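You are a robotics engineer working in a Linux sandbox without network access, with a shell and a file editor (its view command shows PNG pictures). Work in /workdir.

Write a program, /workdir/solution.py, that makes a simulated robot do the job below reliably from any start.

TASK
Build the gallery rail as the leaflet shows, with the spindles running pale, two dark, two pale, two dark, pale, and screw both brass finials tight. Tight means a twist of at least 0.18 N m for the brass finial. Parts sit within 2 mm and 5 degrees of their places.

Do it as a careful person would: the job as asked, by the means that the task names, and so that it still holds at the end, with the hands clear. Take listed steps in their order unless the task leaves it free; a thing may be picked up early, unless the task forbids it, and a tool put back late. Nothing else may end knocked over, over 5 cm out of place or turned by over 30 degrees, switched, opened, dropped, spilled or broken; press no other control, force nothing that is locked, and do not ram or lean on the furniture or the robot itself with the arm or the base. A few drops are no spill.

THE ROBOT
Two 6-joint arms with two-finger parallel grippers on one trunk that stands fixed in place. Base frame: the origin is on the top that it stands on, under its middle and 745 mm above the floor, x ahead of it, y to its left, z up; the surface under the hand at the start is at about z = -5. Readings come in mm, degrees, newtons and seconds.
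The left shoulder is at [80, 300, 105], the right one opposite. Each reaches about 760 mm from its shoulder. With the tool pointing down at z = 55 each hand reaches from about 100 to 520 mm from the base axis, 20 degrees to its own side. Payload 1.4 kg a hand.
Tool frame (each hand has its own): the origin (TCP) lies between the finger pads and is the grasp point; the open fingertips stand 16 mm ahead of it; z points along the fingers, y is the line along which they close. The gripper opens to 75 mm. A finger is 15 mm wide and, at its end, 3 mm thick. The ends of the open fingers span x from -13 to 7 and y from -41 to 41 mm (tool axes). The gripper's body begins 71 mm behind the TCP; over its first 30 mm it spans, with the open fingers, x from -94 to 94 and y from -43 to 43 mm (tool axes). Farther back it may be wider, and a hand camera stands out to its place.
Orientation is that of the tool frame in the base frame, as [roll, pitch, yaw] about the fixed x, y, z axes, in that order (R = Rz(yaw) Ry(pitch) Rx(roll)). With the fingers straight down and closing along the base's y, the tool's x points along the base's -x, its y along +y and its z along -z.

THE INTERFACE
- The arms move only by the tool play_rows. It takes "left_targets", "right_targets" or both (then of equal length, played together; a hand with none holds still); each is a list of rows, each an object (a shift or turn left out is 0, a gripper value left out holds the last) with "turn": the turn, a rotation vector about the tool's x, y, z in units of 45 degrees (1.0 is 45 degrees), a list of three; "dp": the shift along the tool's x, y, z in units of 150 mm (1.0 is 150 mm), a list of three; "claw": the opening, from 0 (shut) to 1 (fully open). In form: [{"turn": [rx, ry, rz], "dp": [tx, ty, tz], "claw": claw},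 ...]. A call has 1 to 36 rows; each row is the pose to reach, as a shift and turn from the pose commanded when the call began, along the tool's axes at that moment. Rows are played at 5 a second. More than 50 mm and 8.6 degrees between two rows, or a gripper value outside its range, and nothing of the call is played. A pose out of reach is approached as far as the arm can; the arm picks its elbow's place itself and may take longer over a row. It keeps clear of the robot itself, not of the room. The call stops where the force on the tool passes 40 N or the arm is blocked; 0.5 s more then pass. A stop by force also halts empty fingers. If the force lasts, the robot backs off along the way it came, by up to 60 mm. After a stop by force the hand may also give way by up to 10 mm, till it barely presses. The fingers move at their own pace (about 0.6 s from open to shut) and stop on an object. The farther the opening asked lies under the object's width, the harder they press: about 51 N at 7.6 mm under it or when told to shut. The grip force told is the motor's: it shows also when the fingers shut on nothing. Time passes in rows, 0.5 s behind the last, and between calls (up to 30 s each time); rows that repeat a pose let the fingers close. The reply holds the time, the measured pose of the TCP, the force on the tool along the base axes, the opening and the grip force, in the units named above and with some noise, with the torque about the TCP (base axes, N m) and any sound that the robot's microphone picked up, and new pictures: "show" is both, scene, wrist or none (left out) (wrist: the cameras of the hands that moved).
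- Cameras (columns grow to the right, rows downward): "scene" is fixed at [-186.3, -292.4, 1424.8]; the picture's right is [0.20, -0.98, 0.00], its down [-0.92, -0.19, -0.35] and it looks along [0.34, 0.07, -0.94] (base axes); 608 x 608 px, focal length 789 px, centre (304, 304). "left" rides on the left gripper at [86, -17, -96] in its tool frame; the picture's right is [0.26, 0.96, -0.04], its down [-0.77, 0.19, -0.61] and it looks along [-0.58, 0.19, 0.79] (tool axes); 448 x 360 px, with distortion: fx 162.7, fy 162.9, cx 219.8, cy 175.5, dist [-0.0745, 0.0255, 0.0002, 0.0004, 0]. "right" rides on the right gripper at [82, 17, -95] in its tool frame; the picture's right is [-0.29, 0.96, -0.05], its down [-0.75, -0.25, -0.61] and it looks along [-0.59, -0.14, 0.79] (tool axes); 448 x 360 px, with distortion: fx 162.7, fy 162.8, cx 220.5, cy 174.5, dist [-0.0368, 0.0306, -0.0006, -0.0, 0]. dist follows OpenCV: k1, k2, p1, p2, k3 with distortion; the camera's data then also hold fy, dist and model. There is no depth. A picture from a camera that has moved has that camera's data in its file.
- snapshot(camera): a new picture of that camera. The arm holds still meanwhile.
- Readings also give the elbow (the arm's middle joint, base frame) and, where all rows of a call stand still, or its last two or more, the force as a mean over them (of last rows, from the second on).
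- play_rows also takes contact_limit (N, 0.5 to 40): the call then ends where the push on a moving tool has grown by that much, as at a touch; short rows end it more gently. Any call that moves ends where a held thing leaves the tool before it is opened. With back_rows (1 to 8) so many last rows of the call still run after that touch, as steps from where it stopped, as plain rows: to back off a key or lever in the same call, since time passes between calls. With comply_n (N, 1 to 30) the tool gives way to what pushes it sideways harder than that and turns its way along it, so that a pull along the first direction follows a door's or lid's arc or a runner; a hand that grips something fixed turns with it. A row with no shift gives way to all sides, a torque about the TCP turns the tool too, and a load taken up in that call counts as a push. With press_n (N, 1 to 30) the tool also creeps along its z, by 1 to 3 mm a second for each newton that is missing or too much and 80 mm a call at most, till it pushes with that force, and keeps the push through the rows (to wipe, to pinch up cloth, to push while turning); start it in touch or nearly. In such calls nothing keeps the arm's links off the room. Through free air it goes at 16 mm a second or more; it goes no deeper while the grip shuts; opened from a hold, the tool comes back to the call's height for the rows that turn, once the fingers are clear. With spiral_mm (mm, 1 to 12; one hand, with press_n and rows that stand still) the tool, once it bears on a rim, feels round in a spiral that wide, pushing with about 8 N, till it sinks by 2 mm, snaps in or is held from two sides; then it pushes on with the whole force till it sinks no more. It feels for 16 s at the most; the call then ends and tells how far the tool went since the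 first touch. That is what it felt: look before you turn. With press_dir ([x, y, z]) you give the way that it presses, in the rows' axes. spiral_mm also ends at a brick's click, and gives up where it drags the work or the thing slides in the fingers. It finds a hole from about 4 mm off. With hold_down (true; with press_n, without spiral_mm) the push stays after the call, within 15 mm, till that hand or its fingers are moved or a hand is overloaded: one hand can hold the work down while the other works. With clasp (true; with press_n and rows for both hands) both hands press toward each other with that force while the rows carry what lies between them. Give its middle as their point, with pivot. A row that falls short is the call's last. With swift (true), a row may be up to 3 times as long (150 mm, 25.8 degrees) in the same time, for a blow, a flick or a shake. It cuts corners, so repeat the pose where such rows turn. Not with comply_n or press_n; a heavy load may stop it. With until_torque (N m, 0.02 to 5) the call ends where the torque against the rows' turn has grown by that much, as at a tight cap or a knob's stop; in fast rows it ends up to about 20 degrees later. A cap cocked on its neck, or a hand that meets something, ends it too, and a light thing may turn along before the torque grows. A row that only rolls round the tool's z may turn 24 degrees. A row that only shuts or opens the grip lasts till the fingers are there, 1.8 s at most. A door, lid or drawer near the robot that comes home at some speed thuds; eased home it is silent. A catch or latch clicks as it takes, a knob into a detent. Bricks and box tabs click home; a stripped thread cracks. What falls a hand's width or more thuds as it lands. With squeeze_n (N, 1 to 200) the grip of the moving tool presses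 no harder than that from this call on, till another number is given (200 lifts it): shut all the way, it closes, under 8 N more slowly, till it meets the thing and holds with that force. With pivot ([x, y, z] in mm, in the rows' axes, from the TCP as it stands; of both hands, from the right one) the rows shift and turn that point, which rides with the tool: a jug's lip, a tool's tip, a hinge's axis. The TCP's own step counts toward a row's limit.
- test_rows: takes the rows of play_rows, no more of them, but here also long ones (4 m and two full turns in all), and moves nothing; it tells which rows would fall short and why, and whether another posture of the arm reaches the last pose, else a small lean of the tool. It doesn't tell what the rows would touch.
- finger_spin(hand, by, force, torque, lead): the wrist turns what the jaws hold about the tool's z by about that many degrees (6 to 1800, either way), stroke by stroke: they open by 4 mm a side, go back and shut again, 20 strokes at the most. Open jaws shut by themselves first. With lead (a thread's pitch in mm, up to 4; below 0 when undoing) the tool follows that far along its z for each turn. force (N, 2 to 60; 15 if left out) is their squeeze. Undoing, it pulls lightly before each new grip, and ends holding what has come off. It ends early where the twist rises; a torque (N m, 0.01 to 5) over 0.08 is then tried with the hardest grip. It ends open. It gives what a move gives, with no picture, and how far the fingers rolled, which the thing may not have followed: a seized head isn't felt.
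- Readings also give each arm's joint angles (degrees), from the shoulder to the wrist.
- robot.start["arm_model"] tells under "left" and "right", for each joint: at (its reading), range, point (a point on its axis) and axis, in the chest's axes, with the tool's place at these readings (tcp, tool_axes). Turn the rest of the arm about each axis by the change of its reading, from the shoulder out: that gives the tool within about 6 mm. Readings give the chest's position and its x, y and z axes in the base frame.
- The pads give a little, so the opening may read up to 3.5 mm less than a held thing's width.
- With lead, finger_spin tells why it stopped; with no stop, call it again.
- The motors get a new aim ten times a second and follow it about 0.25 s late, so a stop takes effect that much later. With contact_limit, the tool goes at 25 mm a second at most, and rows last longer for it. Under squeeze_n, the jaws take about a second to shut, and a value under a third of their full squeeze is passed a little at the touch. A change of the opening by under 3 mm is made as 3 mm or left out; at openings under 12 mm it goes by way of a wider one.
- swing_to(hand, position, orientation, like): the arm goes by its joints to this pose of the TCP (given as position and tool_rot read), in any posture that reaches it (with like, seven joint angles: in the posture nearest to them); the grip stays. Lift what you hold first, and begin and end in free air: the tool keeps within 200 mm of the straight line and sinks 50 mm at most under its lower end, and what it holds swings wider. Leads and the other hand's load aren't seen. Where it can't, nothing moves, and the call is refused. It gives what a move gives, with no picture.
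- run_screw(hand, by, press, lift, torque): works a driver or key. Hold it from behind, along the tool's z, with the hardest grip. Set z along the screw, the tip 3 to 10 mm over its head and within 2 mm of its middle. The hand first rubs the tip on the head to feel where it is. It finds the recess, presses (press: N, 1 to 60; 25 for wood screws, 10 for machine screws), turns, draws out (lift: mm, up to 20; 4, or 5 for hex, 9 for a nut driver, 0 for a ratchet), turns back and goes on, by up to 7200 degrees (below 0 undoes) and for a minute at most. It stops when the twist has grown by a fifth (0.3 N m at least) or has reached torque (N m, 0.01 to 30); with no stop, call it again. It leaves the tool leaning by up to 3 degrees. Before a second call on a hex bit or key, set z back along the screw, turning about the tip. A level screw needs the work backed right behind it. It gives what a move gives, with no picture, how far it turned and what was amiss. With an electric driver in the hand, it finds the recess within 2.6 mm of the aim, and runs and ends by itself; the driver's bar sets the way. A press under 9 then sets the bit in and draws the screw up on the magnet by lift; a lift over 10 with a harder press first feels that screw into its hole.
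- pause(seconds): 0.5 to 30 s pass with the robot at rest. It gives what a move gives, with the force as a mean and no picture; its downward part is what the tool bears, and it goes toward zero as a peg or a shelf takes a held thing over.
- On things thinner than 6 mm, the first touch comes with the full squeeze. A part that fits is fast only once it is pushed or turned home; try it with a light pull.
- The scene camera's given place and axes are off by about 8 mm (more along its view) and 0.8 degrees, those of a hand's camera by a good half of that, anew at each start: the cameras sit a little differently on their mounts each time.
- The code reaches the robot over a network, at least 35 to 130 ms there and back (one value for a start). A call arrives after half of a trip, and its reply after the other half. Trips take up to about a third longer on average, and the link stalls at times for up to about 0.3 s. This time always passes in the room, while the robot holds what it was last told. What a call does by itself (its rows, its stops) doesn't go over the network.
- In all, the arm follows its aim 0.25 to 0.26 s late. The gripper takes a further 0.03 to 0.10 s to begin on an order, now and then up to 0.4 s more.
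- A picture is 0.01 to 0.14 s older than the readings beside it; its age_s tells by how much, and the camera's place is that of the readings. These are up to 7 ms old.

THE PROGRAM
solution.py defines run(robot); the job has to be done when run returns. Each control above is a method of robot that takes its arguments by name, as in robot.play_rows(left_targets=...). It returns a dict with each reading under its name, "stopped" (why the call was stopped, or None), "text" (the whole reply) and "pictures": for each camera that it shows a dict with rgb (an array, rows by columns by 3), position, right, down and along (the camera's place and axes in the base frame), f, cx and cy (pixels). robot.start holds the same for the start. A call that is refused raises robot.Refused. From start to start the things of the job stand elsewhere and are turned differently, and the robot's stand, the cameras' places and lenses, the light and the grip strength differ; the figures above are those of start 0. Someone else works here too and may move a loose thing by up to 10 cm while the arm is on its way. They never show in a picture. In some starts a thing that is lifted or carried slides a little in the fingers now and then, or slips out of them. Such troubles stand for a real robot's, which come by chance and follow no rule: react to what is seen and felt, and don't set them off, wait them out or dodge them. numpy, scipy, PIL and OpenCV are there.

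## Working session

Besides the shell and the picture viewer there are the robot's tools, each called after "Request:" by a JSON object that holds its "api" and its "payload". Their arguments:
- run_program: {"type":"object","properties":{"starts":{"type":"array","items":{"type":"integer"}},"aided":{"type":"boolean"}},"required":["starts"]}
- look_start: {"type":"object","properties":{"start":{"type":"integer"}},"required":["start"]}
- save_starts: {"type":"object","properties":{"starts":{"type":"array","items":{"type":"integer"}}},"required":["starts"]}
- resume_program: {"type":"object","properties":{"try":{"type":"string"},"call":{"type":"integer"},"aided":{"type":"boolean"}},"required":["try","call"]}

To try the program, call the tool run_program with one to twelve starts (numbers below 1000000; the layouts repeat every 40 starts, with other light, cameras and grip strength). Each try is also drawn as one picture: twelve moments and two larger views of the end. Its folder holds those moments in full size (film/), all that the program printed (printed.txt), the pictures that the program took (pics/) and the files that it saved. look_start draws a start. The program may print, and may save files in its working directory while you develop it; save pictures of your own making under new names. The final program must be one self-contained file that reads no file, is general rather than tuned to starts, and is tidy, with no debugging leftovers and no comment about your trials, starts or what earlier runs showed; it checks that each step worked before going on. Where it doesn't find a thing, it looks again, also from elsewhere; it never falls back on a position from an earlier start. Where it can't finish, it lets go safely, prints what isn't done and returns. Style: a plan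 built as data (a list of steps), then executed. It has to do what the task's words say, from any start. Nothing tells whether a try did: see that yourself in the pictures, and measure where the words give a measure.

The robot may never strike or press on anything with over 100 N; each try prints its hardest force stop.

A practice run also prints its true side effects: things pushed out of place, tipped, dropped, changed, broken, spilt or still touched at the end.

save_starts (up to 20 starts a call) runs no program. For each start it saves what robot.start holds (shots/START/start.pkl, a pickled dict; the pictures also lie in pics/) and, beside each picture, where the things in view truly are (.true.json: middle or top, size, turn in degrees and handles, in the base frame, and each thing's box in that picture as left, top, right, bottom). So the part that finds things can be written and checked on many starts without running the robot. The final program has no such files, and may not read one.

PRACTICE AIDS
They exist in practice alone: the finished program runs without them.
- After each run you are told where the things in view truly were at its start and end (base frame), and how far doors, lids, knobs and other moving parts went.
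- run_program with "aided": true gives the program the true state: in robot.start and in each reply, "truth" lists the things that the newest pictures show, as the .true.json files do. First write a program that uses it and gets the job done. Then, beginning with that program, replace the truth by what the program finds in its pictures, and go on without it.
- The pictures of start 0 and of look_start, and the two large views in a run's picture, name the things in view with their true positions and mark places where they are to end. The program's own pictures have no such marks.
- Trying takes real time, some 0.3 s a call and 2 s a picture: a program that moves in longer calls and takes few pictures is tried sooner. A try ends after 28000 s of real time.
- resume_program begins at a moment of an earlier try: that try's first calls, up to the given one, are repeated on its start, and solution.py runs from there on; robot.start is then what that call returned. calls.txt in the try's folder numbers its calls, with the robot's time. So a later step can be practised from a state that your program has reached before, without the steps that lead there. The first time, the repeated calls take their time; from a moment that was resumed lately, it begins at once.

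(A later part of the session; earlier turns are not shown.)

```bash
cd /workdir && grep -v '   ?\| board \|candidate\|sketch' runs/014_start9/trace.txt | sed 's/  */ /g; s/array//g' | cut -c1-230 | head -150
```

```text
[42 91s] calibration [328.72 -86.66 25.57 -90.83] [ 0.88 -0.18 -0.42 -0.39 1.06 -5.25 0.05 0.07 0.3 0.69 0.06 0.36 0.31 4.68 1.23 4.05 0.09 -0.88 -0.01 -0.38 -2.79 0.09] [-0.58 0.23 -0.18 0.92 0.57 -1.49 0.04 0.07 0.33 0.91 0.17 0
[46 104s] found rail [217.9 -52.19 5.72] 1.0
[50 110s] found spindle block [352.59 274.88 9.68] 1.0
[54 121s] found post [ 428.99 -212.45 36.18] 1.0
[58 131s] found post [ 273.48 -427.33 36.19] 1.0
[62 138s] found finial [ 288.19 -525.87 10.69] 0.0
[66 146s] found finial [ 278.4 -364.08 10.69] 0.0
[66 146s] state survey
[66 146s] route spindle 5.01 left 1 direct
[69 151s] sight spindle 60 0.78 [-0.65 0.49 -0.13]
[71 153s] sight spindle 65 0.71 [-0.79 0.37 -0.13]
[73 156s] gripped 12.5 [-0.07 0.12 0.13 0.56 0.54 -0.1 ]
[75 158s] in hand 45 0.65 [ 0.28 -0.71 -0.93 -0.52 0.64 0.35]
[77 161s] in hand 63 0.89 [ 0.26 -0.61 -0.63 -0.13 0.14 -2.18]
[79 162s] in hand 68 0.96 [ 0.29 -0.51 -0.88 -0.63 0.37 -1.24]
[79 162s] aim tip [ 2.09 0.68 24.36] tilt [-0.05 -0.43 0.12]
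[81 163s] in hand 64 0.91 [ 0.34 -0.71 -0.8 -0.43 0.24 -1.43]
[81 163s] aim tip [-0.86 -1.12 17.14] tilt [-0.33 0.06 0.04]
[83 164s] in hand 66 0.92 [ 0.26 -1.12 -0.78 -0.41 0.19 -1.15]
[83 164s] aim tip [ 0.11 0.54 21.47] tilt [ 0.11 -0.37 0.02]
[85 168s] in hand 52 0.73 [ 0.27 -0.34 -0.87 -0.66 0.14 -1.21]
[85 168s] SUNK None [-0.1, -0.2, 0.6] tip [0.64 0.19 0.85] tilt [-0.09 0.09 -0.08] [([137.07, 2.09, 24.58]), 1, 142.0]
[87 169s] in hand 51 0.72 [ 0.21 0.26 -0.67 0.06 0.12 -1.88]
[87 169s] PUSHED None [0.5, -0.2, 4.0] tip [1.9 0.55 0.02] tilt [ 0.19 0.04 -0.29] [([139.09, 2.12, 23.59]), 1, 141.0]
[90 173s] released [([138.05, 2.09, 23.59]), 0, 141.0]
[90 173s] state spindle
[90 173s] route spindle 4.17 left 2 direct
[92 176s] sight spindle 74 0.95 [-1.6 0.67 0.03]
[94 178s] sight spindle 95 1.0 [ 0.32 -0.19 -0.11]
[98 183s] gripped 12.5 [-0.19 0.19 0.02 0.93 0.66 0.45]
[100 184s] in hand 62 1.0 [ 0.26 -0.59 -0.44 -0.31 -0.05 -0.13]
[102 187s] in hand 61 1.0 [ 0.02 -0.75 -0.13 0.38 -0.5 -1.52]
[104 188s] in hand 59 0.95 [ 0.01 -0.74 -0.27 0.4 -0.41 -1.5 ]
[104 188s] aim tip [-0.41 -2.23 20.76] tilt [-0.09 0.23 0.04]
[106 190s] in hand 58 0.95 [ 0.03 -0.38 -0.25 0.32 -0.41 -1.63]
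[106 190s] aim tip [-0.32 -2.25 20.99] tilt [-0.24 0.46 0.01]
[108 190s] in hand 55 0.9 [ 0.02 -0.13 -0.12 0.23 -0.46 -1.61]
[108 190s] aim tip [ 0.68 -0.81 18.03] tilt [-0.29 0.39 -0.48]
[110 192s] in hand 56 0.92 [ 0.02 1.44 -0.54 0.22 -0.46 -1.79]
[110 192s] aim tip [-0.93 -1.89 16.61] tilt [-1.17 1.63 0. ]
[112 194s] in hand 50 0.82 [-0.05 -0.07 0.2 0.22 -0.48 -1.58]
[112 194s] SUNK None [1.4, -3.3, 1.8] tip [ 0.22 -0.2 0.25] tilt [ 0.01 0.47 -0.59] [([98.09, 2.47, 23.3 ]), 0, -123.0]
[114 196s] in hand 50 0.82 [-0.22 0.36 0.64 0.71 -0.67 -1.78]
[114 196s] PUSHED None [0.4, -1.4, 2.5] tip [0.59 0.27 0.05] tilt [ 0.6 0.21 -0.93] [([98.09, 2.47, 23.31]), 0, -122.0]
[117 199s] released [([98.08, 2.46, 23.32]), 0, -122.0]
[117 199s] state spindle
[117 199s] route spindle 3.42 left 2 direct
[119 202s] sight spindle 61 0.79 [-1.62 1.29 0.26]
[121 205s] sight spindle 74 0.8 [ 0.1 -0.29 0.03]
[123 208s] gripped 12.5 [ 0.22 -0.15 0.08 -1.21 0.34 -0.45]
[125 209s] in hand 45 0.7 [-0.17 0.16 0.74 -0.04 -0.93 -1.47]
[127 213s] in hand 59 0.94 [ 0.06 -1.18 -0.08 0.59 -0.27 0.16]
[129 214s] in hand 61 0.95 [ 0.05 -0.55 -0.32 0.63 -0.37 -1.36]
[129 214s] aim tip [-2.6 0.62 23.04] tilt [-0.19 0.2 0.89]
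[131 215s] in hand 61 0.94 [ 0.08 -0.33 0.14 0.47 -0.46 -1.22]
[131 215s] aim tip [-2.23 0.43 17.74] tilt [ 0.03 0.76 -0.26]
[133 216s] in hand 64 0.98 [ 0.17 -1.02 0.09 0.84 -0.37 -1.32]
[133 216s] aim tip [ 0.62 1.18 17.76] tilt [ 0.34 -0.34 -0.23]
[135 217s] in hand 64 0.97 [ 0.24 -0.8 0.08 0.59 -0.3 -1.33]
[135 217s] aim tip [-0.65 -0.41 19.85] tilt [ 0.05 0.1 -0.38]
[137 220s] in hand 53 0.8 [ 0.42 0.41 -1.25 0.24 0.06 -1.31]
[137 220s] SUNK None [2.5, -2.1, 1.2] tip [-0.34 -1.14 0.38] tilt [-1.04 1.06 0.61] [([58.18, 0.88, 23.2 ]), 0, 121.0]
[139 222s] in hand 54 0.83 [ 0.29 0.62 -0.44 0.41 -0.22 -1.45]
[139 222s] PUSHED None [0.5, -0.6, 3.2] tip [-0.08 -0.56 0.41] tilt [-0.14 0.69 -0.05] [([58.2 , 0.89, 23.19]), 1, 121.0]
[142 225s] released [([58.17, 1.88, 23.21]), 0, 121.0]
[142 225s] state spindle
[142 225s] route spindle 3.37 left 2 direct
[144 228s] sight spindle 62 0.89 [-1.34 2.88 -1.29]
[146 230s] sight spindle 85 0.96 [ 0.59 -0.63 0.9 ]
[150 235s] gripped 12.5 [-0.15 -0.25 -0.13 -0.85 0.48 1.26]
[152 236s] in hand 61 0.91 [ 0.47 0.34 -1.75 -0.68 0.14 0.34]
[154 239s] in hand 55 0.86 [ 0.58 -1.62 -2.2 0.53 0.62 1.59]
[156 241s] in hand 58 0.89 [ 0.62 -0.58 -2.15 0.58 0.33 -0.38]
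[156 241s] aim tip [-2.41 2.09 23.16] tilt [0.03 0.7 0.09]
[158 242s] in hand 59 0.89 [ 0.47 -0.78 -1.8 0.88 0.07 -1.19]
[158 242s] aim tip [-0.89 1.24 19.05] tilt [ 0.42 0.03 -0.25]
[160 243s] in hand 60 0.92 [ 0.49 -0.8 -1.8 0.67 0.24 -0.46]
[160 243s] aim tip [-0.77 0.47 18.38] tilt [ 0.32 0.18 -0.4 ]
[162 244s] in hand 55 0.86 [ 0.66 0.42 -2.04 0.4 0.37 -0.43]
[162 244s] aim tip [-0.99 1.12 20.73] tilt [-0.19 1.13 0.29]
[164 247s] in hand 48 0.73 [ 0.21 0.45 -0.71 1.59 -0.51 -2.07]
[164 247s] SUNK None [0.3, -0.7, 0.2] tip [-0.58 -0.27 2.05] tilt [ 0.79 1.26 -0.89] [([18.23, 0.29, 26.13]), 1, 146.0]
[166 249s] in hand 48 0.73 [ 0.35 0.59 -1.58 1.68 -0.15 -2.58]
[166 249s] PUSHED None [0.8, -0.7, 4.1] tip [0.28 0.01 0.05] tilt [ 0.37 0.87 -0.08] [([18.23, 0.3 , 23.17]), 1, 146.0]
[169 252s] released [([18.2 , 1.29, 23.19]), 0, 147.0]
[169 252s] state spindle
[169 252s] route spindle 2.09 left 3 direct
[171 256s] sight spindle 69 0.97 [-1.84 1.25 -1.37]
[173 258s] sight spindle 64 0.82 [ 0.46 0.8 -0.14]
[175 261s] gripped 12.5 [ 0.02 0.1 -0.32 0.66 0.25 -1.03]
[177 262s] in hand 37 0.79 [ 0.12 0.16 -0.33 -0.55 -0.07 -0.93]
[179 266s] in hand 43 0.9 [ 0.6 -0.4 -0.97 -0.38 0.57 0.64]
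[181 266s] in hand 41 0.84 [ 0.32 1.27 -0.12 0.23 -0.25 -1.2 ]
[181 266s] aim tip [-4.42 -0.04 20.18] tilt [ 0.13 1.56 -0.43]
[183 267s] in hand 38 0.79 [-0.25 0.46 0.88 -0.3 -0.96 -1.05]
[183 267s] aim tip [ 1.36 -0.87 19.07] tilt [ 0.56 -0.28 -1.4 ]
[185 268s] in hand 42 0.88 [-0.3 -0.04 1.12 0.3 -1.07 -0.64]
[185 268s] aim tip [ 0.92 -2.19 20.1 ] tilt [ 0.27 -0.47 -0.75]
[187 270s] in hand 45 0.92 [ 0.53 0.99 -0.81 -0.08 0.15 -1.18]
[187 270s] aim tip [ 0.22 -0.25 22.58] tilt [-1.19 0.66 1.23]
[189 273s] in hand 38 0.78 [-0.13 -1.29 0.42 0.38 -0.39 1.07]
[189 273s] SUNK None [1.0, -2.7, 3.2] tip [ 3.48 0.21 -3.28] tilt [-0.28 -1.58 0.35] [([-22.72, 0.67, 23.21]), 1, -42.0]
[191 274s] in hand 40 0.82 [-0.38 -1.39 0.4 0.51 -0.46 1.05]
[191 274s] PUSHED None [1.6, -2.4, 5.6] tip [ 3.34 0.68 -3.35] tilt [ 0.17 -1.93 0.41] [([-22.71, 0.66, 23.24]), 1, -42.0]
[194 278s] released [([-21.69, 0.68, 23.22]), 0, -42.0]
[194 278s] state spindle
[194 278s] route spindle 1.99 left 3 direct
[196 281s] sight spindle 45 0.64 [-0.63 -0.22 -0.36]
[198 283s] sight spindle 77 0.91 [ 0.36 -0.43 0.83]
[201 287s] gripped 12.5 [ 0.04 -0.01 -0.09 0.41 0.09 0.48]
[203 288s] in hand 37 0.77 [ 0.05 -0.67 0.06 0.22 0.23 -0.75]
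[205 292s] in hand 48 1.0 [-0.36 -1.1 1.02 0.3 -0.4 -0.7 ]
[207 293s] in hand 44 0.9 [-0.13 -0.48 0.64 0.2 -0.26 -0.57]
[207 293s] aim tip [-1.92 0.91 20.42] tilt [-0.22 0.53 0.12]
[209 294s] in hand 45 0.9 [-0.15 -0.16 0.53 0.06 -0.23 -0.43]
[209 294s] aim tip [-0.55 1.35 17.78] tilt [-0.1 0.48 0.25]
[211 295s] in hand 45 0.9 [-0.18 0.33 0.59 0.27 -0.34 -0.54]
[211 295s] aim tip [-1.2 0.25 17.7 ] tilt [-0.07 1.07 0.19]
[213 296s] in hand 41 0.87 [-0.49 -0.41 1.16 0.37 -0.63 -0.71]
[213 296s] aim tip [-0.33 -0.34 18.48] tilt [ 0.43 -0.25 -0.41]
[215 299s] in hand 38 0.79 [-0.2 -0.32 0.7 0.3 -0.38 -0.78]
[215 299s] SUNK None [-0.1, 0.3, 0.8] tip [ 0.39 -0.3 0.52] tilt [ 0.22 -0.25 -0.19] [([-61.69, 0.13, 23.31]), 0, 154.0]
[217 301s] in hand 40 0.85 [-0.25 -0.38 0.54 0.57 -0.55 -1.02]
[217 301s] PUSHED None [3.4, -2.9, 5.9] tip [ 0.56 -0.27 0.75] tilt [ 0.37 -0.52 0.02] [([-61.69, 0.14, 23.34]), 0, 154.0]
[220 304s] released [([-61.68, 0.13, 23.34]), 0, 154.0]
[220 304s] state spindle
[220 304s] route spindle 2.1 left 3 direct
[222 307s] sight spindle 67 0.96 [-2.22 1.28 -1.8 ]
[224 310s] sight spindle 69 0.91 [0.73 0.16 0.34]
[226 313s] gripped 12.5 [ 0.25 -0.33 -0.34 -1.07 -0.08 -0.96]
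[228 314s] in hand 36 0.73 [-0.34 -0.21 0.82 -0.63 -0.27 -0.79]
[230 318s] in hand 48 0.94 [-0.25 -0.99 0.97 0.44 -0.41 1.41]
[232 319s] in hand 42 0.81 [-0.15 -1.08 0.67 0.69 -0.21 1.3 ]
[232 319s] aim tip [-0.23 0.34 22.05] tilt [-0.13 -0.32 0.3 ]
[234 321s] in hand 48 0.92 [-0.43 -0.74 0.79 1.71 -0.71 0.08]
[234 321s] SUNK stopped in row 10 (l [0.0, -0.2, -0.2] tip [-3.24 -1.47 13.44] tilt [-0.12 0.26 0.29] [([-61.7 , 0.13, 23.38]), 0, 154.0]
[236 322s] in hand 45 0.9 [ 0.35 0.45 -0.64 0.81 0.1 -1.7 ]
[236 322s] aim tip [-0.26 1.28 22.2 ] tilt [-0.79 0.97 1.3 ]
[238 323s] in hand 40 0.77 [-0.32 0.35 0.4 1.24 -0.51 0.76]
[238 323s] aim tip [-0.18 -0.31 13.64] tilt [ 0.49 0.69 -0.58]
[240 326s] in hand 39 0.74 [-0.3 0.36 0.6 1.45 -0.68 0.48]
[240 326s] SUNK None [1.2, -1.1, 0.1] tip [ 0.69 0.32 -0.48] tilt [ 0.84 0.4 -1.05] [([-101.7 , -0.45, 25.4 ]), 0, -49.0]
[242 327s] in hand 35 0.67 [ 0.54 -0.55 -1.01 1.16 -0.06 0.43]
[242 327s] PUSHED None [1.1, -0.8, 4.9] tip [ 2.05 -1.02 -2.79] tilt [-0.26 -0.69 0.33] [([-101.7 , -0.45, 23.41]), 0, -49.0]
[245 331s] released [([-101.7 , -0.46, 23.4 ]), 0, -49.0]
[245 331s] state spindle
[245 331s] route spindle 1.71 left 3 direct
[247 334s] sight spindle 71 1.0 [-1.57 -1.14 0.16]
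[249 336s] sight spindle 85 1.0 [ 0.73 -0.36 0.55]
[251 339s] gripped 12.5 [-0.06 -0.36 -0.01 -0.23 0.44 -1. ]
```

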